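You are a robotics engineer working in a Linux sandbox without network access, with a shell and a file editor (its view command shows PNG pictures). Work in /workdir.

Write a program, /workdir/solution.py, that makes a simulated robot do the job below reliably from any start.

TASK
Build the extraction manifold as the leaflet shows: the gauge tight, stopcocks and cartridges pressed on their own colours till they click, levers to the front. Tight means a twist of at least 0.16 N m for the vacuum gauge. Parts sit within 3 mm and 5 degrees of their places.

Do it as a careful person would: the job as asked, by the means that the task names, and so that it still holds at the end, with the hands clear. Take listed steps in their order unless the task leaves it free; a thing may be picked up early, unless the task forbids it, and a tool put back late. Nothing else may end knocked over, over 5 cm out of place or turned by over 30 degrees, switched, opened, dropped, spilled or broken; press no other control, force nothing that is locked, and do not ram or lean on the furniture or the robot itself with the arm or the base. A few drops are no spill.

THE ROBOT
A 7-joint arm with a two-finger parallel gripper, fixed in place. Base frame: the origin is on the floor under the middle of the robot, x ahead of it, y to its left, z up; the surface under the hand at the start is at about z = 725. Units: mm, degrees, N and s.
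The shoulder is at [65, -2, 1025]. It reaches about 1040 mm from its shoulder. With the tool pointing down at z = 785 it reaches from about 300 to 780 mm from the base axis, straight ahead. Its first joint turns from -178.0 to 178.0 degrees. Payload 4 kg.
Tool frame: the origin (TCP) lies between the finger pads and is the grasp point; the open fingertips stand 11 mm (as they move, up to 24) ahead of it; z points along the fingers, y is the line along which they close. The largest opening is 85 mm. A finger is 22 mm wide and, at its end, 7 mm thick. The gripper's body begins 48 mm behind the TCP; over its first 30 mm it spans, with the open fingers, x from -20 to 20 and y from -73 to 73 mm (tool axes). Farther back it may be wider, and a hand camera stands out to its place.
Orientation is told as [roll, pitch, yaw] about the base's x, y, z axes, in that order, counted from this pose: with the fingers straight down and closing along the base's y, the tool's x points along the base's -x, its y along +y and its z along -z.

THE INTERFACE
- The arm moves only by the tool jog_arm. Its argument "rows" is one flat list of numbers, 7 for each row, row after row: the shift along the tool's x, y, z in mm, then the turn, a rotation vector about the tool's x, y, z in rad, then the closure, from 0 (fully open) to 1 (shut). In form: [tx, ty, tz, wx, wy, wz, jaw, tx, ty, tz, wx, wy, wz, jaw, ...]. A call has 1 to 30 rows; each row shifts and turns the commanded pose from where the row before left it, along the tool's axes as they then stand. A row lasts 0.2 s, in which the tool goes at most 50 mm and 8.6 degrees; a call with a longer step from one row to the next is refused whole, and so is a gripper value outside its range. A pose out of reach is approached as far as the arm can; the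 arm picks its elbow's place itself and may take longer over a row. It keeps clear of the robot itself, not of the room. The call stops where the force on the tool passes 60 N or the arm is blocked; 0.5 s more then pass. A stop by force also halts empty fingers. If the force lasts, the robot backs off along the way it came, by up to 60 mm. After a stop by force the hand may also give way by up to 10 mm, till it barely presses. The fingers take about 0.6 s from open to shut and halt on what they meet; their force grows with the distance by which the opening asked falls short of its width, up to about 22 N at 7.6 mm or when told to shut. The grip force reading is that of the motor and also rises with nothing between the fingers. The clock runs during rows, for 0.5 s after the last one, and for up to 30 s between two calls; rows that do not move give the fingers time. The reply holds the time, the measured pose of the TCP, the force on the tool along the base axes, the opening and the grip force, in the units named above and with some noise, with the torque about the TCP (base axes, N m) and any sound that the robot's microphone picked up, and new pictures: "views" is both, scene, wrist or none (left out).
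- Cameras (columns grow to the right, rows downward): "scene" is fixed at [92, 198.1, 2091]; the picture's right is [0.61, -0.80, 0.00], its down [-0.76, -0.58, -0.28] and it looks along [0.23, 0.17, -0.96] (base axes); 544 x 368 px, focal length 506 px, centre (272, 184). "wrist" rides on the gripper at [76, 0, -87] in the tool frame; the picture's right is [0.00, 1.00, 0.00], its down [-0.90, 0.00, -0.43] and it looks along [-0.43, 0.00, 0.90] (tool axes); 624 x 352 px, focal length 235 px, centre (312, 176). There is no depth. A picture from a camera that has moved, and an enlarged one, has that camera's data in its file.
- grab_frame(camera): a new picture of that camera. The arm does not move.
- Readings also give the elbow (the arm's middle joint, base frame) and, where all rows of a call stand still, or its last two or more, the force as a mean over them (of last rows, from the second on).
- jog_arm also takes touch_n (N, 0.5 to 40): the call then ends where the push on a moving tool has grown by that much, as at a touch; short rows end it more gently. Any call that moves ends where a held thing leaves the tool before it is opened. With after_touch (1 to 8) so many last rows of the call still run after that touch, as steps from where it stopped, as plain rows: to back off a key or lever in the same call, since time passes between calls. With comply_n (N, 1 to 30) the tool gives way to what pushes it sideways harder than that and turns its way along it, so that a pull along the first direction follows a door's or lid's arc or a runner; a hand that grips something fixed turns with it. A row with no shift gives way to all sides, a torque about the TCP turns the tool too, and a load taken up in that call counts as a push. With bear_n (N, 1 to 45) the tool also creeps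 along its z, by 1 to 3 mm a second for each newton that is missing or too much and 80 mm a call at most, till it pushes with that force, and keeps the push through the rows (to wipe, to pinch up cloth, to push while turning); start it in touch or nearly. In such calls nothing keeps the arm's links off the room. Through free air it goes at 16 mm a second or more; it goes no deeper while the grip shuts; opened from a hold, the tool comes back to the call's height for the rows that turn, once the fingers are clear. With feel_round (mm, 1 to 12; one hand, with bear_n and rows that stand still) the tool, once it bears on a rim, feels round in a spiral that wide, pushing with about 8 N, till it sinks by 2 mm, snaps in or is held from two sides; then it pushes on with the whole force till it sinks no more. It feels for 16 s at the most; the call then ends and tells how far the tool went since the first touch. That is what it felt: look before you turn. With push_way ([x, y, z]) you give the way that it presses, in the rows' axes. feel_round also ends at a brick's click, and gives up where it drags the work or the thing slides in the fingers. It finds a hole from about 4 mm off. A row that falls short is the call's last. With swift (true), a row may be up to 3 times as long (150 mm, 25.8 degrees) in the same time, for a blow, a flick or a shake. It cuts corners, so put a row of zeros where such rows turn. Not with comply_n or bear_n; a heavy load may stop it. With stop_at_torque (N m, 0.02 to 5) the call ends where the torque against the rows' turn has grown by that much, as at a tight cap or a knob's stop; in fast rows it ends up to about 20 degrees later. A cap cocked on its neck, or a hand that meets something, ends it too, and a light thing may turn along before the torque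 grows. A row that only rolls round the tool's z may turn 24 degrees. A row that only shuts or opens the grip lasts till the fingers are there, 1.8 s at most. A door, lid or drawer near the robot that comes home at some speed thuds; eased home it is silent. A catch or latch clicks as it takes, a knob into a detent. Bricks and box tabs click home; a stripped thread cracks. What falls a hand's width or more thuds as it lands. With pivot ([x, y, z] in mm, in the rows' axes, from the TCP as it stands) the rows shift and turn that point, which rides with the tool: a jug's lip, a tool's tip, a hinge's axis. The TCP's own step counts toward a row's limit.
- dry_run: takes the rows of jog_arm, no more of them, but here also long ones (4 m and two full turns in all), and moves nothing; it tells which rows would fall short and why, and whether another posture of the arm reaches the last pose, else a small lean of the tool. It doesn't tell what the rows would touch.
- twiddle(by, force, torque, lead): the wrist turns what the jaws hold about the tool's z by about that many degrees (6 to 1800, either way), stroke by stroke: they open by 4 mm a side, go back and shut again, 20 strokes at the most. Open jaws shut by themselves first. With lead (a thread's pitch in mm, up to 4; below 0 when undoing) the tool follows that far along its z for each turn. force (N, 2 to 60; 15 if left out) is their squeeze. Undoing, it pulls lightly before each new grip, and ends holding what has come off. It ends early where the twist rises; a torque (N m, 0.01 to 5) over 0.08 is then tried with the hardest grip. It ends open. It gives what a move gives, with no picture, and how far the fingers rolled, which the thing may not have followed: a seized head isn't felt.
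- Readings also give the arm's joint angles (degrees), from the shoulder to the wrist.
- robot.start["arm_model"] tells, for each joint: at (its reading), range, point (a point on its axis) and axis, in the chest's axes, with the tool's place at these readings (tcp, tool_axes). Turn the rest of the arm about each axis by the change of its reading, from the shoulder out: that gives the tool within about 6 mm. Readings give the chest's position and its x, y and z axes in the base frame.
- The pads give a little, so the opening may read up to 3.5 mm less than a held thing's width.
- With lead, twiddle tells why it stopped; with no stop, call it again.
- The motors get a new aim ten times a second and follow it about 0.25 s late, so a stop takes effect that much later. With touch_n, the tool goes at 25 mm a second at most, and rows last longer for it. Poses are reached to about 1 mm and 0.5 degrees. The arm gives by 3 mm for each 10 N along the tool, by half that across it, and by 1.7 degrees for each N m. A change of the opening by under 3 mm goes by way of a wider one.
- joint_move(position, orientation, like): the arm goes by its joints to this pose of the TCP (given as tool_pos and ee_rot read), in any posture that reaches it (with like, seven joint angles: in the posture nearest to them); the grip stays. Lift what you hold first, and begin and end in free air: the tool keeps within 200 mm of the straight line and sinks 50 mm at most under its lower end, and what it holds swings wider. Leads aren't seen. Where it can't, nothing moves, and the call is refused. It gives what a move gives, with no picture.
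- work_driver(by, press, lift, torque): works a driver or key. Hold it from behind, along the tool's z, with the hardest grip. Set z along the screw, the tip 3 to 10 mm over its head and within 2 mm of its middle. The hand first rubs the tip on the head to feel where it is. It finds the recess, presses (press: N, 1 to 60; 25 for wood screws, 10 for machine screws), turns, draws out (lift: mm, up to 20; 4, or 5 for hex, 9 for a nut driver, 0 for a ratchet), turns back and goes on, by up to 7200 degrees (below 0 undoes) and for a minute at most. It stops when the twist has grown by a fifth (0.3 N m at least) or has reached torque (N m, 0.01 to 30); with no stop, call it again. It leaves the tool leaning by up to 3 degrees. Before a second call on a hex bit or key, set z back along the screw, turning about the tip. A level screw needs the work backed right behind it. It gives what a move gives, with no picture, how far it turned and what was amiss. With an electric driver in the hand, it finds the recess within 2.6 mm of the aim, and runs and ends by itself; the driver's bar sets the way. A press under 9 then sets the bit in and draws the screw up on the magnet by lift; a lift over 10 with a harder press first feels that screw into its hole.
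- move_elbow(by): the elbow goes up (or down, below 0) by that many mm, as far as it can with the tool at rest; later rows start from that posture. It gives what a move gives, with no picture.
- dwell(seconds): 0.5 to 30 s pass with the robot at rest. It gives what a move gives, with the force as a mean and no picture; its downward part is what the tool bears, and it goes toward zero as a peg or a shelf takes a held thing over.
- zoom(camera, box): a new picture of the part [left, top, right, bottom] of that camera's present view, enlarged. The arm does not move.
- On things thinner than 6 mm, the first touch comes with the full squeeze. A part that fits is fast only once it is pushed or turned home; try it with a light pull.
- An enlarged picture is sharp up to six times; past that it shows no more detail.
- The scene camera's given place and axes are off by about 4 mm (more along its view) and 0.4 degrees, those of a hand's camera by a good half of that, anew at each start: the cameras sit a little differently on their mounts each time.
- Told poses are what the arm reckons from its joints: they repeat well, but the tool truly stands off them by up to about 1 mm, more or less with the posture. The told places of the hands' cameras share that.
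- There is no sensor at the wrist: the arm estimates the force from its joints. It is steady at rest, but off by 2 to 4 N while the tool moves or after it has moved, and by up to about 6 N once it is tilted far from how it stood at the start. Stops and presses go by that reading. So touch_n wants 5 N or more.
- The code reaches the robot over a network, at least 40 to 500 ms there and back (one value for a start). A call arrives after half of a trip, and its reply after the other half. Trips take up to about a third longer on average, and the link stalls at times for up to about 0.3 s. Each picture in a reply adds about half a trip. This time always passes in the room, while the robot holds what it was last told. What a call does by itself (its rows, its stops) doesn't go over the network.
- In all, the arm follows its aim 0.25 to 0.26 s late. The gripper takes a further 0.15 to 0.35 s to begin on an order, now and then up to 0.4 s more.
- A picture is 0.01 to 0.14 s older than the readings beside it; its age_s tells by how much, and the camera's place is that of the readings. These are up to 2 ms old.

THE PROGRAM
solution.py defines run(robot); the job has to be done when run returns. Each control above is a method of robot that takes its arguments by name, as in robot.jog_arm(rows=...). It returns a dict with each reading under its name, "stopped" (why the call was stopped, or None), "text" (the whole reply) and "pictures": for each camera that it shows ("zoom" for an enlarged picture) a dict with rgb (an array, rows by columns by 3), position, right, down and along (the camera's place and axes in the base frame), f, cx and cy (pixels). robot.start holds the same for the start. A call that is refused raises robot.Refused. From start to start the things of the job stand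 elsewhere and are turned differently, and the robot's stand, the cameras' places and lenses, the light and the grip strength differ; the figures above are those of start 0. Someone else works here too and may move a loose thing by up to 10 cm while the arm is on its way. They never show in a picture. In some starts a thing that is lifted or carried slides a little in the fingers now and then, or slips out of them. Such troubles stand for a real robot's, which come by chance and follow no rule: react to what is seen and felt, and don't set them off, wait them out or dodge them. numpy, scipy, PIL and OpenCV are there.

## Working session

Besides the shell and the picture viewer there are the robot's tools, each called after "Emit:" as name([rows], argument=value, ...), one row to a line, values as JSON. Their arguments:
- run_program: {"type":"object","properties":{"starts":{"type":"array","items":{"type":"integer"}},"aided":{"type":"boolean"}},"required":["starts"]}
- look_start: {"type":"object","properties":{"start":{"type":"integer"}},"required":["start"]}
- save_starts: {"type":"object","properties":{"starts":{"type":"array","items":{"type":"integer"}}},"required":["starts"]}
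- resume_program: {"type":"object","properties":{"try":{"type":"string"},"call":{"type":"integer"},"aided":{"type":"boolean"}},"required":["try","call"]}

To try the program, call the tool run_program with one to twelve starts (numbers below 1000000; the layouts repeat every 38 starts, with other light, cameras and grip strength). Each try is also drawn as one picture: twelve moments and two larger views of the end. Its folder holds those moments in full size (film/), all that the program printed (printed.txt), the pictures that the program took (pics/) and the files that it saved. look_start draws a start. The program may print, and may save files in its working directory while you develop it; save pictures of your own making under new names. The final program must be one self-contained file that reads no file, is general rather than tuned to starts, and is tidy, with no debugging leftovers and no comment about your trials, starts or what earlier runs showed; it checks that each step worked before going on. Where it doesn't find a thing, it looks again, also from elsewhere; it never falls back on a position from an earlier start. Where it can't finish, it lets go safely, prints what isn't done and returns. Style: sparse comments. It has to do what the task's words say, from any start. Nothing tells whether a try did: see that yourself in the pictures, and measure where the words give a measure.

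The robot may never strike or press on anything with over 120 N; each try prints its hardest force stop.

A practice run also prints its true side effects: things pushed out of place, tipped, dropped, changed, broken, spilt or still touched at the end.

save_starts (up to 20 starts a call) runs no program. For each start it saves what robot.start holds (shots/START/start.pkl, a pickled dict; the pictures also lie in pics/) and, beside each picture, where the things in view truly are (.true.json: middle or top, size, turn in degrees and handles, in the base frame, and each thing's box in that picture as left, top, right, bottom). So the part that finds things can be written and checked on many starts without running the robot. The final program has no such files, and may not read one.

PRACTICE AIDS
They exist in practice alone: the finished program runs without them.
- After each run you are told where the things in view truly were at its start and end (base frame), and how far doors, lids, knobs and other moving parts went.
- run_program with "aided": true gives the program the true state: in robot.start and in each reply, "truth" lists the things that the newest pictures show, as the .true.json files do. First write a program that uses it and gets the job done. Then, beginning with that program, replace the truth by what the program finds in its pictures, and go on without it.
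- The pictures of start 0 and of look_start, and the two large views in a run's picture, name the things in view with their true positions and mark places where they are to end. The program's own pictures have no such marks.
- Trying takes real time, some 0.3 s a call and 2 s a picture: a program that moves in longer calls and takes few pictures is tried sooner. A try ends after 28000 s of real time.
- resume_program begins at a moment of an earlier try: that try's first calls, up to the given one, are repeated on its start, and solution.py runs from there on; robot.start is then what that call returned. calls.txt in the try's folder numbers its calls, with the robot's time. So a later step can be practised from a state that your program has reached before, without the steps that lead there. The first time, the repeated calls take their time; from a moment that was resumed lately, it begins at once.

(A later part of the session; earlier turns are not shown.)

```bash
cd /workdir && ls && wc -l src/* && cat src/a_vision.py
```

```text
base.py
dev.py
devv.py
ed.py
fm.py
geo.py
lg.sh
mk.py
mont.py
near.sh
off.py
pics
pm.py
pr.sh
py
rs.sh
runs
shots
solution.py
src
start0
tmp
  581 src/a_vision.py
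  241 src/b_arm.py
 1031 src/c_job.py
 1853 total
"""Builds the extraction manifold: gauge, rack, tubes, lid, stopcocks, cartridges.

Lengths are in mm and angles in degrees. A pose is a 4 x 4 matrix; a part's own frame
has its origin in the middle of its underside, with z up.
"""
import copy
import itertools
from contextlib import suppress
from functools import cached_property, partial

import cv2
import numpy as np
from scipy.optimize import least_squares
from scipy.spatial import Delaunay
from scipy.spatial.transform import Rotation

BENCH = 725.0
ROW = (-63.0, -21.0, 21.0, 63.0)
PORTS = dict(zip(("red", "yellow", "green", "blue"), ROW))


class Trouble(Exception):
    """A step did not work out."""


# ---------------------------------------------------------------- geometry

def pose(x=0.0, y=0.0, z=0.0, yaw=0.0):
    c, s = np.cos(np.radians(yaw)), np.sin(np.radians(yaw))
    return np.array([[c, -s, 0, x], [s, c, 0, y], [0, 0, 1, z], [0, 0, 0, 1]], float)


def nudge(v):
    """The pose, or poses, for a shift and a rotation vector."""
    v = np.array(v, float)
    T = np.zeros(v.shape[:-1] + (4, 4))
    T[..., :3, :3] = Rotation.from_rotvec(v[..., 3:], degrees=True).as_matrix()
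    T[..., :3, 3] = v[..., :3]
    T[..., 3, 3] = 1
    return T


def difference(A, B):
    """The nudge that takes A to B, in A's axes."""
    D = inv(A) @ B
    return np.r_[D[:3, 3], Rotation.from_matrix(D[:3, :3]).as_rotvec(degrees=True)]


def inv(T):
    return np.linalg.inv(T)


def apply(T, points):
    return np.asarray(points, float) @ T[:3, :3].T + T[:3, 3]


def raised(T, by):
    return pose(z=by) @ T


def bearing(v):
    return np.degrees(np.arctan2(v[1], v[0]))


def yaw_of(T):
    return bearing(T[:2, 0])


def tilt_of(T):
    return np.degrees(np.arccos(np.clip(T[2, 2], -1, 1)))


def wrap(angle):
    return (angle + 180) % 360 - 180


def unit(v):
    return v / (np.linalg.norm(v, axis=-1, keepdims=True) + 1e-12)


def behind(eye, points, low, high):
    """Which points a box hides from the eye."""
    way = points - eye + 1e-9
    a, b = (np.array(low) - eye) / way, (np.array(high) - eye) / way
    enter, leave = np.minimum(a, b).max(-1), np.maximum(a, b).min(-1)
    return (enter < leave) & (leave > 0) & (enter < 0.99)


# ---------------------------------------------------------------- outlines
# An outline has a row for each edge point: its place, its direction, and the mix of
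# red, green and blue that is higher on its left side. It depends on where the eye is.

LIGHT = np.full(3, 1 / 3)
DARK = -LIGHT
CREAM = np.array([0.9, 0.4, -0.5])
TEAL = np.array([-1.6, 1.3, 0.3])
GLASS = 2.5 * TEAL + 0.5 * DARK
EITHER = np.zeros(3)
HUES = {"red": np.array([1, -0.8, -0.2]), "yellow": np.array([0.4, 0.6, -1]),
        "green": np.array([-0.8, 1, -0.2]), "blue": np.array([-0.6, -0.4, 1])}
ABOVE = np.array([0.0, 1.0, 1e4])


def line(a, b, mix, n):
    a, b = np.array(a, float), np.array(b, float)
    t = (np.arange(n)[:, None] + 0.5) / n
    return np.hstack([a + t * (b - a), np.tile(np.r_[unit(b - a), mix], (n, 1))])


def rectangle(x, y, z, a, b, mix, gap=6.0):
    corners = np.array([(x - a, y - b, z), (x + a, y - b, z), (x + a, y + b, z), (x - a, y + b, z)])
    return np.vstack([line(p, q, mix, max(3, int(np.linalg.norm(q - p) / gap)))
                      for p, q in zip(corners, np.roll(corners, -1, 0))])


def arc(x, y, z, r, mix, n=16, middle=0.0, half=np.pi):
    t = middle + half * ((np.arange(n) + 0.5) * 2 / n - 1)
    return np.c_[x + r * np.cos(t), y + r * np.sin(t), z + 0 * t,
                 -np.sin(t), np.cos(t), 0 * t, np.tile(mix, (n, 1))]


def barrel(eye, r, low, high, mix, band=False, n=12):
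    """The contour of a cylinder, or of a band round one."""
    near = np.arctan2(eye[1], eye[0])
    half = np.arccos(min(0.99, r / (np.hypot(*eye[:2]) + 1e-6)))
    left, right = (r * np.array([np.cos(a), np.sin(a)]) for a in (near + half, near - half))
    edges = [line([*left, low], [*left, high], mix, n), line([*right, high], [*right, low], mix, n)]
    for z, sign in ((low, 1), (high, -1)):
        if band or sign * (eye[2] - z) > 0:
            edges.append(arc(0, 0, z, r, sign * mix, n, near, half))
        else:
            edges.append(arc(0, 0, z, r, -sign * mix, n, near + np.pi, np.pi - half))
    return np.vstack(edges)


def unhidden(eye, edges, *boxes):
    edges = np.vstack(edges)
    for low, high in boxes:
        edges = edges[~behind(eye, edges[:, :3], low, high)]
    return edges


def tank_outline(eye):
    plate = rectangle(33, 0, 3, 133, 44, DARK)
    return unhidden(eye, [rectangle(0, 0, 93, 96, 40, TEAL), rectangle(0, 0, 93, 90, 34, -TEAL),
                          plate[plate[:, 0] > 100], rectangle(146, 0, 41.6, 15.8, 15.8, LIGHT)],
                    ((126, -20, 3), (166, 20, 41)))


def rack_outline(eye):
    base = rectangle(0, 0, 7.9, 89.6, 33.3, DARK)
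    base[np.cross(base[:, 3:6], eye - base[:, :3])[:, 2] < 0, 2] = 3.5
    return unhidden(eye, [base, rack_deck_outline(eye)], ((-86, -15, 9), (86, 15, 36.5)), ((-8, -5, 38), (8, 5, 71)))


def rack_deck_outline(eye):
    holes = [arc(x, 0, 36.75, 8.65, DARK if eye is ABOVE else EITHER) for x in ROW]
    return unhidden(eye, [rectangle(0, 0, 37.5, 86, 14.75, EITHER)] + holes, ((-8, -5, 38), (8, 5, 71)))


def row_of_holes(eye, z, r):
    return np.vstack([arc(x, 0, z, r, DARK, 8, np.arctan2(eye[1], eye[0] - x), np.pi if eye is ABOVE else 1.4)
                      for x in ROW])


def stand_outline(eye):
    top = unhidden(eye, [rectangle(0, 0, 26, 83.8, 21.9, CREAM, 4)], *[((x - 8, -8, 27), (x + 8, 8, 71)) for x in ROW])
    return np.vstack([top, row_of_holes(eye, 26, 8.8)])


def lid_outline(eye):
    edges = [rectangle(0, 0, 13.7, 97.7, 41.8, CREAM, 12)]
    for colour, x in PORTS.items():
        hue = HUES[colour]
        edges += [arc(x, 0, 28, 10.9, hue, 24), arc(x, 0, 28, 4.3, -hue, 8),
                  rectangle(x, -27.5, 14, 13.9, 8.4, hue)]
    return unhidden(eye, edges, ((-84, -13, 14), (84, 13, 27.5)))


def tray_outline(eye):
    top = unhidden(eye, [rectangle(0, 4, 28, 83.8, 69.8, CREAM)], ((-20, 34, 33), (20, 74, 51)))
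    return np.vstack([top, row_of_holes(eye, 28, 9)])


def above(outline, z):
    def upper(eye):
        rows = outline(eye)
        return rows[rows[:, 2] > z]
    return upper


def level_edges(outline):
    def level(eye):
        rows = outline(eye)
        return rows[np.abs(rows[:, 5]) < 0.5]
    return level


def carried(outline, T):
    """The outline of a thing that lies at T in another frame."""
    def moved(eye):
        rows = outline(apply(inv(T), eye))
        return np.c_[apply(T, rows[:, :3]), rows[:, 3:6] @ T[:3, :3].T, rows[:, 6:]]
    return moved


def gauge_outline(eye):
    return np.vstack([arc(0, 0, 32.2, 18.05, LIGHT, 48), arc(0, 0, 32.6, 1.8, DARK, 8),
                      barrel(eye, 19.9, 17.4, 31.1, DARK)])


def tube_outline(eye):
    near = np.arctan2(eye[1], eye[0])
    label = [arc(0, 0, z, 8.15, mix, 12, near + side, 1.2)
             for z, side, mix in ((44, 0, EITHER), (58, 0, EITHER), (44, np.pi, EITHER), (58, np.pi, DARK))]
    return np.vstack([arc(0, 0, 66, 6.8, DARK, 24), arc(0, 0, 66, 8, LIGHT, 24), barrel(eye, 8, 0.7, 66, EITHER)[:36]] + label)


def stopcock_outline(colour):
    def outline(eye):
        return unhidden(eye, [barrel(eye, 6.5, 8, 34, HUES[colour])[:36], arc(0, 0, 34, 3.75, DARK),
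                              arc(0, 0, 32.7, 2.5, DARK), arc(0, 0, 34, 6.45, EITHER, 24)],
                        ((-2, -16, 12), (2, -11, 30)), ((-4, -12, 15), (4, -6.6, 23)))
    return outline


def cartridge_outline(colour):
    def outline(eye):
        band = unhidden(eye, [barrel(eye, 7.6, 29, 62, HUES[colour], True, 16)[:48]], ((-9, -9, 68), (9, 9, 70)))
        return np.vstack([band, arc(0, 0, 70, 6.37, DARK, 24), arc(0, 0, 70, 9.5, EITHER, 16)])
    return outline


# The outlines above are of upright things. These hold from every side, for parts that have fallen.

def gauge_shape(eye):
    edges, side = [barrel(eye, 19.9, 17.4, 31.5, DARK)], np.hypot(*eye[:2])
    if eye[2] > 32 + 0.3 * side:
        edges += [arc(0, 0, 32.2, 18.05, LIGHT, 24), arc(0, 0, 32.6, 1.8, DARK, 12)]
    if eye[2] < 0.3 * side:
        edges += [barrel(eye, 8.6, 10.3, 17.4, HUES["yellow"], n=9)]
    if abs(eye[2]) < 0.7 * side:
        edges += [barrel(eye, 4.8, 0, 10, HUES["yellow"], n=6)[:18]]
    return np.vstack(edges)


def tube_shape(eye):
    near, side = np.arctan2(eye[1], eye[0]), np.hypot(*eye[:2])
    if eye[2] > 33 + side:
        label = [arc(0, 0, z, 8.15, 3 * mix, 10, near, 1.1) for z, mix in ((44, LIGHT), (58, DARK))]
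        rim = [arc(0, 0, 66, 6.75, 3 * DARK, 20), arc(0, 0, 66, 8.1, 3 * LIGHT, 12)]
        return np.vstack([barrel(eye, 8, 0.2, 44, GLASS + DARK, n=9)[:27]] + label + rim)
    body = barrel(eye, 8, 0.2, 44, GLASS)[:36]
    if eye[2] < -side:
        return np.vstack([body, barrel(eye, 8.15, 44, 58, 2 * LIGHT, True, 8)[16:]])
    mouth = barrel(eye, 8, 58, 66, GLASS)
    return np.vstack([body, barrel(eye, 8.15, 44, 58, -GLASS, True)[24:], mouth[:24:4], mouth[36:]])


def stopcock_shape(colour):
    def shape(eye):
        if abs(eye[2]) < 1.2 * np.hypot(*eye[:2]):
            end = barrel(eye, 2.1, 0.3, 8, HUES[colour], n=5)[:15]
        else:
            end = arc(0, 0, 34, 3.75, DARK, 12) if eye[2] > 0 else arc(0, 0, 2, 2.1, EITHER, 6)
        return np.vstack([barrel(eye, 6.5, 8, 34, HUES[colour]), end])
    return shape


def lever_shape(eye):
    bar = carried(lambda eye: barrel(eye, 2.2, 11, 31, LIGHT), pose(0, -13.5))(eye)
    return unhidden(eye, [bar[:24], bar[24::3]], ((-5.5, -5.5, 8), (5.5, 5.5, 34)))


def cartridge_shape(colour):
    def shape(eye):
        body = [barrel(eye, 7.6, 29, 63.8, HUES[colour], True), barrel(eye, 7.3, 12, 29, EITHER, n=8)[:16],
                barrel(eye, 2, 0.3, 8, EITHER, n=3)[:9]]
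        top = arc(0, 0, 70, 6.37, DARK) if eye[2] > np.hypot(*eye[:2]) else barrel(eye, 9.5, 68.5, 70, EITHER, n=8)[24:]
        return np.vstack([unhidden(eye, body, ((-8, -8, 68), (8, 8, 70)), ((-6, -6, 12), (6, 6, 28))), top])
    return shape


# ---------------------------------------------------------------- pictures

ROUGHLY = (4, 2.5, 1.5, 1.5)


def white_balance(rgb):
    pixels = rgb.reshape(-1, 3).astype(np.float32) + 1
    level = pixels.mean(1)
    usable = (level >= np.median(level)) & (pixels.max(1) < 250)
    if usable.sum() < 100:
        return np.ones(3, np.float32)
    return 1 / np.median(pixels[usable] / level[usable, None], axis=0)


def sample(image, pixels, how=cv2.INTER_LINEAR):
    return cv2.remap(image, pixels.astype(np.float32), None, how, borderMode=cv2.BORDER_REPLICATE)


def slopes(image, mix, blur, floor):
    """The direction in which a mix of colours grows; it fades out where the slope is weak."""
    level = cv2.GaussianBlur(image.mean(2), (0, 0), 3 * blur) + 15
    plane = cv2.GaussianBlur(image @ np.float32(mix if np.any(mix) else LIGHT), (0, 0), blur)
    g = np.dstack([cv2.Sobel(plane, -1, 1, 0), cv2.Sobel(plane, -1, 0, 1)]) * (blur / 8 / level[..., None])
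    return g / np.sqrt((g * g).sum(2, keepdims=True) + floor ** 2)


class View:
    """A picture with its camera. Boxes in `blinds` hide what is behind them, those in `linkage` only where it is black."""

    def __init__(self, picture, gains):
        self.told = np.eye(4)
        axes = np.array([picture["right"], picture["down"], picture["along"]], float).T
        self.told[:3, :3] = Rotation.from_matrix(axes).as_matrix()
        self.told[:3, 3] = picture["position"]
        self.T = self.told
        self.f = picture["f"]
        self.centre = np.array([picture["cx"], picture["cy"]]) - 0.5
        self.image = cv2.GaussianBlur(np.float32(picture["rgb"]) * np.float32(gains), (0, 0), 0.7)
        self.size = np.array(self.image.shape[1::-1])
        self.blinds, self.linkage = [], []

    def project(self, points):
        q = (points - self.T[:3, 3]) @ self.T[:3, :3]
        return self.f * q[..., :2] / np.maximum(q[..., 2:], 1) + self.centre

    def on_plane(self, pixels, z):
        q = (np.asarray(pixels, float) - self.centre) / self.f
        rays = q @ self.T[:3, :2].T + self.T[:3, 2]
        return self.T[:3, 3] + rays * (z - self.T[2, 3]) / np.minimum(rays[..., 2:], -0.05)

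    def eye(self, T):
        return apply(inv(T), self.T[:3, 3])

    def scale(self, point):
        """Pixels to the mm."""
        return self.f / max(30.0, (point - self.T[:3, 3]) @ self.T[:3, 2])

    def shows(self, points):
        pixels = self.project(points)
        seen = ((pixels > 3) & (pixels < self.size - 4)).all(-1)
        for T, low, high in self.blinds:
            seen &= ~behind(self.eye(T), apply(inv(T), points), low, high)
        for T, low, high in self.linkage:
            x, y = np.moveaxis(np.clip(pixels, 0, self.size - 1).astype(int), -1, 0)
            seen &= ~(behind(self.eye(T), apply(inv(T), points), low, high) & self.black[y, x])
        return seen

    @cached_property
    def black(self):
        level = self.image.max(2)
        return cv2.erode(level, np.ones((9, 9))) < 0.3 * np.percentile(level, 85)

    def colours(self, points):
        return sample(self.image, self.project(points)[None])[0]

    def plan(self, corner, shape, step, z):
        """The picture as it falls on a level plane, and where it has something to show."""
        y, x = np.mgrid[:shape[0], :shape[1]] * step
        points = np.dstack([x + corner[0], y + corner[1], 0 * x + z])
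        blur = 0.4 * step * self.scale(points[shape[0] // 2, shape[1] // 2])
        return sample(cv2.GaussianBlur(self.image, (0, 0), min(blur, 6)), self.project(points)), self.shows(points)

    def normals(self, points, ways):
        pixels = self.project(points)
        along = unit(self.project(points + 0.1 * ways) - pixels)
        return pixels, along, along[..., ::-1] * [1, -1]


class Edges:
    """The edges that a picture has within `reach` mm of an outline."""
    scale = span = 1.0

    def __init__(self, view, outline, T, reach):
        rows = outline(view.eye(T))
        self.view, self.count = view, len(rows)
        rows = rows[view.shows(apply(T, rows[:, :3]))]
        points, ways = apply(T, rows[:, :3]), rows[:, 3:6] @ T[:3, :3].T
        pixels, along, left = view.normals(points, ways)
        self.found, shift = np.zeros(len(rows), bool), np.zeros(len(rows))
        if len(rows) >= 6:
            self.scale = view.scale(points.mean(0))
            self.span = max(2.5, reach * self.scale)
            self.found, shift = self.nearest(pixels, along, left, rows[:, None, 6:])
        self.points, self.left = rows[self.found, :3], left[self.found]
        self.pixels = (pixels + shift[:, None] * left)[self.found]
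        self.fixes = unit(np.cross(ways, points - view.T[:3, 3])[:, :2])

    def nearest(self, pixels, along, left, mix):
        """Which points have an edge, and how many pixels to their left it lies."""
        offsets = np.arange(-np.ceil(self.span) - 1, np.ceil(self.span) + 1.1, 0.5)
        across = pixels[:, None] + offsets[:, None] * left[:, None]
        profile = np.mean([sample(self.view.image, across + k * along[:, None], cv2.INTER_CUBIC)
                           for k in (-2, -1, 0, 1, 2)], 0)
        rise = (profile[:, 4:] - profile[:, :-4]) / (profile.mean((1, 2), keepdims=True) + 15)
        offsets = offsets[2:-2]
        rise = np.where(mix.any(2), (rise * mix).sum(2), np.abs(rise.mean(2)))
        before, at, after = rise[:, :-2], rise[:, 1:-1], rise[:, 2:]
        peak = (at >= before) & (at > after) & (at > 0.025)
        merit = peak * np.sqrt(np.abs(at)) * np.exp(-0.7 * (offsets[1:-1] / self.span) ** 2)
        i, j = np.arange(len(pixels)), merit.argmax(1)
        return peak[i, j], offsets[j + 1] + 0.25 * (after - before)[i, j] / np.maximum((2 * at - before - after)[i, j], 1e-9)

    def misses(self, T):
        return ((self.view.project(apply(T, self.points)) - self.pixels) * self.left).sum(1)

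    def matched(self, T, close):
        return np.abs(self.misses(T)) < max(1.0, close * self.scale)

    def share(self, T, close):
        """Each point fixes the thing in one level direction. This is the matching share in the worst one."""
        matched = self.fixes[self.found][self.matched(T, close)]
        shares = np.linalg.eigvals(np.linalg.solve(self.fixes.T @ self.fixes + 1.5 * np.eye(2), matched.T @ matched))
        return max(0.0, shares.real.min()) * min(1.0, len(self.fixes) / (0.4 * self.count))


def search(view, outline, z, low, high, step=3.0, yaws=range(0, 360, 4), count=4, apart=2):
    """The likeliest upright poses of a thing standing at height z between two corners."""
    rows = outline(ABOVE)
    rows = rows[::1 + len(rows) // 130]
    pad = int(np.linalg.norm(rows[:, :2], axis=1).max() / step) + 2
    w, h = (np.subtract(high, low) / step).astype(int) + 1
    plans, fields = {}, {}
    keys = [(2 * round(row[2] / 2), *row[6:]) for row in rows]
    for key in set(keys):
        if key[0] not in plans:
            plans[key[0]] = view.plan(np.subtract(low, pad * step), (h + 2 * pad, w + 2 * pad), step, z + key[0])
        image, seen = plans[key[0]]
        fields[key] = cv2.split(slopes(image, key[1:], 0.9, 0.015) * seen[..., None])
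    best, best_yaw = np.full((h, w), -1, np.float32), np.zeros((h, w))
    for yaw in yaws:
        turn = pose(yaw=yaw)[:2, :2]
        places = np.round(rows[:, :2] @ turn.T / step).astype(int) + pad
        lefts = np.c_[-rows[:, 4], rows[:, 3]] @ turn.T / len(rows)
        total = np.zeros((h, w), np.float32)
        for key, (x, y), left in zip(keys, places, lefts):
            if any(key[1:]):
                for field, share in zip(fields[key], left):
                    cv2.scaleAdd(field[y:y + h, x:x + w], share, total, total)
        best_yaw[total > best] = yaw
        best = np.maximum(best, total)
    found = []
    for _ in range(count):
        y, x = np.unravel_index(best.argmax(), best.shape)
        found.append(pose(low[0] + x * step, low[1] + y * step, z, best_yaw[y, x]))
        cv2.circle(best, (int(x), int(y)), apart, -1, -1)
    return found


def best_of(view, outline, poses, grain):
    """The pose, of many about `grain` mm apart, whose outline suits the picture best."""
    middle = poses[len(poses) // 2]
    rows = outline(view.eye(middle))
    blur = max(1.0, 0.6 * grain * view.scale(apply(middle, rows[:, :3].mean(0))))
    score = np.zeros(len(poses))
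    turns = poses[:, :3, :3].transpose(0, 2, 1)
    for mix in np.unique(rows[:, 6:], axis=0):
        part = rows[(rows[:, 6:] == mix).all(1)]
        pixels, _, left = view.normals(part[:, :3] @ turns + poses[:, None, :3, 3], part[:, 3:6] @ turns)
        agree = (sample(slopes(view.image, mix, blur, 0.02), pixels) * left).sum(2) ** 3
        agree *= ((pixels > 0) & (pixels < view.size)).all(2)
        score += (agree if mix.any() else 0.6 * np.abs(agree)).sum(1)
    return poses[score.argmax()]


def fit(view, outline, T, slack, reaches=(4, 2.5, 1.5, 0.8), second=None):
    """Lays an outline on the edges of a picture, or of two. `slack` is how far each of the pose's six
    numbers may be off. Gives the pose and the share of edges that match, in the direction where fewest do."""
    views = [view, second] if second else [view]
    prior, slack = T, np.maximum(slack, 1e-3)
    probes = nudge(0.01 * np.eye(6))
    for reach in reaches:
        edges = [Edges(view, outline, T, reach) for view in views]
        if any(len(e.points) < 6 for e in edges):
            return T, 0.0
        for width in (0.6, 0.4, 0.25, 0.18, 0.18):
            H, pull = np.diag(slack ** -2.0), difference(prior, T) / slack ** 2
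            for e in edges:
                miss = e.misses(T)
                J = np.stack([(e.misses(T @ probe) - miss) / 0.01 for probe in probes], 1)
                weight = 1 / (1 + (miss / width / e.span) ** 2) ** 2
                H, pull = H + J.T @ (weight[:, None] * J), pull + J.T @ (weight * miss)
            T = T @ nudge(-np.linalg.solve(H, pull))
    return T, min(e.share(T, max(0.25, 0.45 * reach)) for e in edges)


def facing(view, point):
    """A frame at a point, with its z towards the camera."""
    way = view.T[:3, 3] - point
    return pose(*point, bearing(way)) @ nudge([0, 0, 0, 0, np.degrees(np.arccos(unit(way)[2])), 0])


def spot(view, shape, point, radius, count=1):
    """Likely poses, with their shares, of a round thing that lies in any way with its middle near a point."""
    frame, level = facing(view, point), copy.copy(view)
    level.T, level.linkage = inv(frame) @ view.T, []
    level.blinds = [(inv(frame) @ T, low, high) for T, low, high in view.blinds]
    found = []
    for tilt in (8, 18, 30, 45, 65, 90, 120, 145, 165):
        lie = nudge([0, 0, 0, 0, tilt, 0])
        flat = carried(shape, lie)(ABOVE) * [1, 1, 0, 1, 1, 0, 1, 1, 1]
        flat[:, 3:6] = unit(flat[:, 3:6])
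        for yaws in (range(0, 180, 10), range(180, 360, 10)):
            for T in search(level, lambda eye: flat, 0, (-radius, -radius), (radius, radius), 1.5, yaws, count, 15):
                T, share = fit(view, carried(shape, lie), frame @ T, (4, 4, 6, 0, 10, 10), ROUGHLY)
                found.append((T @ lie, np.sqrt(share * contrast(view, shape, T @ lie))))
    return sorted(found, key=lambda f: -f[1])


def triangulate(first, second, shape, T):
    """Fixes a round thing, spotted at T in one picture, with a second picture."""
    T = T @ pose(yaw=bearing(first.eye(T)))
    ray = unit(first.T[:3, 3] - T[:3, 3])
    poses = [pose(*depth * ray) @ T @ nudge([0, 0, 0, 0, tilt, 0]) for depth in range(-24, 25, 2) for tilt in range(-30, 31, 6)]
    T, share = fit(first, shape, best_of(second, shape, np.array(poses), 2), (5, 5, 5, 10, 10, 0), ROUGHLY, second)
    return T, np.sqrt(share * min(contrast(view, shape, T) for view in (first, second)))


def matches(view, outline, T):
    """How many points of an outline lie near edges."""
    return Edges(view, outline, T, 1.5).matched(T, 0.6).sum()


def agreement(view, outline, T, close=0.25):
    """The share of an outline that lies on edges."""
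    edges = Edges(view, outline, T, 2 * close)
    return edges.matched(T, close).sum() / max(len(edges.fixes), 30)


def contrast(view, outline, T):
    """How clearly the colours on the two sides of an outline differ the right way, up to 1."""
    rows = outline(view.eye(T))
    rows = rows[rows[:, 6:].any(1)]
    if not len(rows):
        return 0.0
    points = apply(T, rows[:, :3])
    pixels, along, left = view.normals(points, rows[:, 3:6] @ T[:3, :3].T)
    steps = view.scale(T[:3, 3]) * np.array([a * along + b * left for a in (-1, 0, 1) for b in (0.9, 1.6)])
    inner, outer = (sample(view.image, pixels + side * steps).mean(0) for side in (1, -1))
    rise = ((inner - outer) * rows[:, 6:]).sum(1) / (np.maximum(inner, outer).mean(1) + 15)
    seen = view.shows(points)
    return max(0.0, np.tanh(rise[seen] / 0.15).sum() / max(seen.sum(), 0.7 * len(rows)))


def find_lever(view, T, span):
    """A stopcock's pose, turned to where a bar as wide as its lever stands out from both sides."""
    crest = [(-11.4, z) for z in (26, 27.5, 29)] + [(y, 30.7) for y in (-12.3, -13.1, -13.9, -14.7)]
    points = [(x + dx, y, z) for y, z in crest for x in (-2, -1, 1, 2) for dx in (-0.3, 0, 0.3)]
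    turns = np.arange(-span, span + 0.1, 0.25)
    seen = np.array([view.colours(apply(T @ pose(yaw=turn), points)) for turn in turns])
    a, b, c, d = np.log(seen.reshape(len(turns), -1, 4, 3, 3).mean(3) + 15).transpose(2, 0, 1, 3)
    score = np.sqrt(np.maximum(0, ((b - a) * (c - d)).sum(2))).sum(1)
    weight = np.maximum(1e-9, score - 0.6 * score.max()) * (np.abs(turns - turns[score.argmax()]) < 4)
    return T @ pose(yaw=np.average(turns, weights=weight))


def calibrate(views, poses, outline):
    """The hand camera's true seat, and a thing's pose on the bench, from where it appears in several views."""
    T = pose(*np.mean(poses, 0)[:2, 3], BENCH, yaw_of(poses[0]))
    x = np.zeros(10)
    slack = np.array([3, 3, 3, 0.3, 0.3, 0.3, 20, 20, 0.3, 5])

    def place(x):
        for view in views:
            view.T = view.told @ nudge(x[:6])
        return T @ pose(*x[6:])

    seen = [Edges(view, outline, fit(view, outline, at, (4, 4, 4, 0.5, 0.5, 2), (2, 1.2, 0.8))[0], 0.8)
            for view, at in zip(views, poses)]

    def misses(x):
        at = place(x)
        return np.concatenate([edges.misses(at) for edges in seen])

    weight = 1.0
    for width in (3, 1.5, 1, 1):
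        x = least_squares(lambda x: np.r_[0.4 * weight * misses(x), x / slack], x).x
        weight = 1 / (1 + (misses(x) / width) ** 2)
    return nudge(x[:6]), place(x), np.median(np.abs(misses(x)))
```

```bash
cd /workdir && cat src/b_arm.py
```

```text
# ---------------------------------------------------------------- the arm

def fingertip(opening):
    """How far the fingertips stand ahead of the TCP."""
    return np.sqrt(57.5 ** 2 - (opening / 2 - 5.5) ** 2) - 33


def hand(point, heading, lean=0.0):
    """A tool pose. The camera is on the side `heading`, towards which the fingers lean."""
    return pose(*point, heading) @ nudge([0, 0, 0, 0, -lean, 0]) @ nudge([0, 0, 0, 180, 0, 0])


def heading_of(tool):
    return bearing(tool[:2, 1]) + 90


def between(A, B, share):
    return A @ nudge(share * difference(A, B))


class Slipped(Trouble):
    """The held part has left the fingers."""


class Arm:
    def __init__(self, robot):
        self.robot = robot
        self.jaw = 0.0
        self.holding = False
        self.clicked = False
        self.read(robot.start)
        self.aim = self.now
        model = robot.start["arm_model"]
        points = np.array(model["point"]) + robot.start["chest position"]
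        self.shoulder = np.r_[points[0, :2], points[1, 2]]
        self.upper = np.linalg.norm(points[3] - points[1])
        self.fore = np.linalg.norm(points[5] - points[3])
        self.length = np.linalg.norm(np.subtract(model["tcp"], model["point"][5]))

    def read(self, reply):
        self.now = pose(*reply["tool_pos"])
        self.now[:3, :3] = Rotation.from_euler("xyz", reply["ee_rot"], degrees=True).as_matrix() * [-1, 1, -1]
        self.width = reply["gripper_width"]
        self.force = np.array(reply.get("mean force", reply["force"]))
        self.moment = np.array(reply["moment"])
        self.joints = reply["joint angles"]
        self.stopped = reply["stopped"]
        heard = "".join(line for line in reply["text"].splitlines() if line.startswith("heard"))
        self.clicked |= "snap" in heard or "click" in heard

    def call(self, control, **arguments):
        try:
            self.read(getattr(self.robot, control)(**arguments))
        except self.robot.Refused as refusal:
            raise Trouble(f"the arm refused a move: {refusal}") from None

    def wrist(self, tool):
        return tool[:3, 3] - self.length * tool[:3, 2] - self.shoulder

    def forearm(self, tool):
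        """Its direction, with the elbow up."""
        wrist = self.wrist(tool)
        far = np.linalg.norm(wrist)
        bend = np.arccos(np.clip((far ** 2 + self.fore ** 2 - self.upper ** 2) / (2 * far * self.fore), -1, 1))
        rise = np.arcsin(wrist[2] / far) - bend
        return np.r_[np.cos(rise) * unit(wrist[:2]), np.sin(rise)]

    def wind(self, tool):
        """About the last joint's angle: 0 with the camera on the side away from the shoulder."""
        hinge = np.cross(self.forearm(tool), tool[:3, 2])
        x, y, _ = hinge @ tool[:3, :3] * np.sign(np.cross(self.wrist(tool), hinge)[2])
        return np.degrees(np.arctan2(x, -y))

    def spare(self, tool):
        """About how much reach is left at a pose; below 0 it can't be taken."""
        far = np.linalg.norm(self.wrist(tool))
        fold = np.degrees(np.arccos(np.clip(self.forearm(tool) @ tool[:3, 2], -1, 1)))
        return min(self.upper + self.fore - 2 - far, far - 280, 4 * (114 - fold))

    def strain(self, tool):
        """How awkward a pose is; infinite where it can't be taken, or only with the wrist bent backward."""
        spare, wind = self.spare(tool), abs(self.wind(tool))
        forward = np.cross(unit(self.wrist(tool) * [1, 1, 0]), np.cross(self.forearm(tool), tool[:3, 2]))[2]
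        if spare < 0 or wind > 162 + 2.6 * np.sqrt(spare) or forward < 0.1:
            return np.inf
        return max(0.0, 18 - spare) ** 2 / 12 + max(0.0, wind - 130) ** 2 / 150 + 40 * max(0.0, 0.3 - forward)

    def reachable(self, tool, spare=8.0):
        """The pose, leaning outward as far as it takes to reach it."""
        axis = np.cross(unit(np.r_[self.wrist(tool)[:2], 0]), [0, 0, 1])
        for lean in range(60):
            leant = tool @ nudge(np.r_[0, 0, 0, lean * axis @ tool[:3, :3]])
            if self.spare(leant) >= spare:
                return leant
        return tool

    def follow(self, path, rest=2, **options):
        """Runs through poses, one to a row. Tells whether it got to the end."""
        path = list(path) + [path[-1]] * rest
        for first in range(0, len(path), 30):
            rows = []
            for T in path[first:first + 30]:
                step = difference(self.aim, T)
                rows += [*step[:3], *np.radians(step[3:]), self.jaw]
                self.aim = T
            self.call("jog_arm", rows=[round(float(x), 6) for x in rows], **options)
            miss = difference(self.aim, self.now)
            short = bool(self.stopped) or np.linalg.norm(miss[:3]) > 6 or np.linalg.norm(miss[3:]) > 2.5
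            if "row's line" in (self.stopped or ""):
                self.aim = raised(self.aim, self.now[2, 3] - self.aim[2, 3])
            elif short or "feel_round" in options:
                self.aim = self.now
            if self.holding and (self.width < 3 or "left" in (self.stopped or "")):
                self.holding = False
                raise Slipped("it slipped out of the fingers")
            if short:
                return False
        if not options:
            self.aim = between(self.aim, self.now, 0.25)
        return True

    def straight(self, A, B, step, turn=8.0):
        way = difference(A, B)
        n = int(max(np.linalg.norm(way[:3]) / step, np.linalg.norm(way[3:]) / turn)) + 1
        return [between(A, B, (i + 1) / n) for i in range(n)]

    def go(self, tool, step=30.0, rest=2, **options):
        return self.follow(self.straight(self.aim, tool, step), rest, **options)

    def align(self, tool, point, within=0.3, tries=4):
        """Goes to a pose and corrects, till a point that rides with the tool is over its place."""
        self.go(tool, 2.0)
        for _ in range(tries):
            if np.linalg.norm(self.force) > 20:
                raise Trouble("the hand met something")
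            miss = apply(self.now, point) - apply(tool, point)
            if np.hypot(*miss[:2]) < within and abs(miss[2]) < 1 and abs(wrap(heading_of(self.now) - heading_of(tool))) < 0.6 * within:
                break
            self.aim = between(self.aim, self.now, 0.7)
            self.follow([between(self.aim, tool, 0.5), tool])

    def route(self, tool, height):
        """Up to a height, across and down, turning the way that the wrist allows."""
        start = self.aim
        wind = self.joints[6] + wrap(self.wind(start) - self.joints[6])
        turn = self.wind(tool) - wind + wrap(bearing(self.wrist(tool)) - bearing(self.wrist(start)))
        turn += wrap(heading_of(tool) - heading_of(start) - turn)
        A, B = (raised(T, max(0.0, height - T[2, 3])) for T in (start, tool))
        level = pose(*B[:3, 3], -turn) @ pose(*-B[:3, 3]) @ B
        n = int(max(np.linalg.norm(B[:3, 3] - A[:3, 3]) / 10, abs(turn) / 2)) + 2
        across = []
        for share in np.linspace(0, 1, n):
            T = between(A, level, share)
            out = T[:2, 3] - self.shoulder[:2]
            place = self.shoulder[:2] + unit(out) * max(np.linalg.norm(out), 340)
            across.append(pose(*place, T[2, 3], share * turn) @ pose(*-T[:3, 3]) @ T)
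        spare = min(8.0, max(0.0, min(self.spare(start), self.spare(tool))))
        fine = [self.reachable(T, spare) for T in self.straight(start, A, 10) + across + self.straight(B, tool, 10)]
        corners = {len(self.straight(start, A, 10)), len(fine) - len(self.straight(B, tool, 10)) - 1}
        path, last = [], start
        for i, (T, ahead) in enumerate(zip(fine, fine[1:] + [None])):
            way = np.full(6, np.inf) if ahead is None or i in corners else difference(last, ahead)
            if np.linalg.norm(way[:3]) > 44 or np.linalg.norm(way[3:]) > 8.3:
                path += self.straight(last, T, 45, 8.4)
                last = T
        return path

    def travel(self, tool, height):
        """Goes to a pose by way of a safe height. Far below that it feels its way, since things may have been moved."""
        for attempt in range(3):
            path, descent = self.route(tool, height), []
            while tool[2, 3] < height - 25 and path[-1][2, 3] < height - 1:
                descent.insert(0, path.pop())
            if self.follow(path) and (not descent or self.follow(descent, touch_n=15)):
                return
            if np.linalg.norm(self.force) > 25 or "force" in (self.stopped or ""):
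                raise Trouble("the hand met something on its way")
            self.call("move_elbow", by=200)
            if attempt:
                self.go(self.reachable(raised(self.now, max(0.0, height + 70 - self.now[2, 3]))))
                over = self.reachable(raised(tool, max(0.0, height + 70 - tool[2, 3])))
                angles = Rotation.from_matrix(over[:3, :3] * [-1, 1, -1]).as_euler("xyz", degrees=True)
                like = [bearing(self.wrist(over)), 45, 0, 70, 0, 65, np.clip(self.wind(over), -170, 170)]
                self.call("joint_move", position=over[:3, 3].tolist(), orientation=angles.tolist(),
                          like=[float(x) for x in like])
            self.aim = self.now
        raise Trouble("the arm can't get there")

    def grip(self, opening):
        self.holding = False
        self.jaw = float(np.clip(1 - opening / 85, 0, 1))
        self.call("jog_arm", rows=[0, 0, 0, 0, 0, 0, self.jaw] * 2)

    def press(self, force, rows=6, **options):
        """Bears straight down."""
        down = (-self.aim[2, :3]).tolist()
        self.follow([self.aim] * rows, 0, bear_n=force, push_way=down, **options)


# ---------------------------------------------------------------- the cameras

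class Eyes:
    def __init__(self, robot, arm):
        self.robot, self.arm = robot, arm
        pictures = robot.start["pictures"]
        self.gains = {name: white_balance(pictures[name]["rgb"]) for name in ("scene", "wrist")}
        self.whole = {name: View(pictures[name], self.gains[name]) for name in ("scene", "wrist")}
        self.seat = inv(arm.now) @ self.whole["wrist"].told
        self.mount = self.scene_error = np.eye(4)

    def look(self, camera, points=None, margin=10.0):
        """A new picture, enlarged round some points."""
        whole = self.whole[camera]
        whole.T = self.arm.now @ self.seat @ self.mount if camera == "wrist" else self.scene_error @ whole.told
        if points is None:
            picture = self.robot.grab_frame(camera=camera)["pictures"][camera]
        else:
            pixels = np.clip(whole.project(points), 0, whole.size)
            extent = np.ptp(pixels, axis=0) + 2 * margin * whole.scale(points.mean(0))
            size = whole.size * np.clip((extent / whole.size).max(), 1 / 6, 1)
            corner = np.clip((pixels.min(0) + pixels.max(0) - size) / 2, 0, whole.size - size)
            box = np.r_[corner, np.minimum(corner + size, whole.size)]
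            picture = self.robot.zoom(camera=camera, box=box.tolist())["pictures"]["zoom"]
        view = View(picture, self.gains[camera])
        if camera == "wrist":
            view.told[:3, 3] = (self.arm.now @ self.seat)[:3, 3]
            view.T = view.told @ self.mount
            view.blinds, view.linkage = self.fingers()
        else:
            view.T = self.scene_error @ view.told
        return view

    def fingers(self):
        half, tip = self.arm.width / 2 + 0.6, fingertip(self.arm.width)
        sides = [self.arm.now @ pose(yaw=side) for side in (0, 180)]
        pad = (-11, half, tip - 38), (11, half + 7.5, tip)
        back = (-9, half + 5, tip - 45), (9, half + 16, tip - 9)
        return ([(T, *box) for T in sides for box in (pad, back)] + [(self.arm.now, (-32, -40, -90), (32, 40, -50))],
                [(T, (-20, half + 3, -60), (20, 75, tip - 36)) for T in sides])
```

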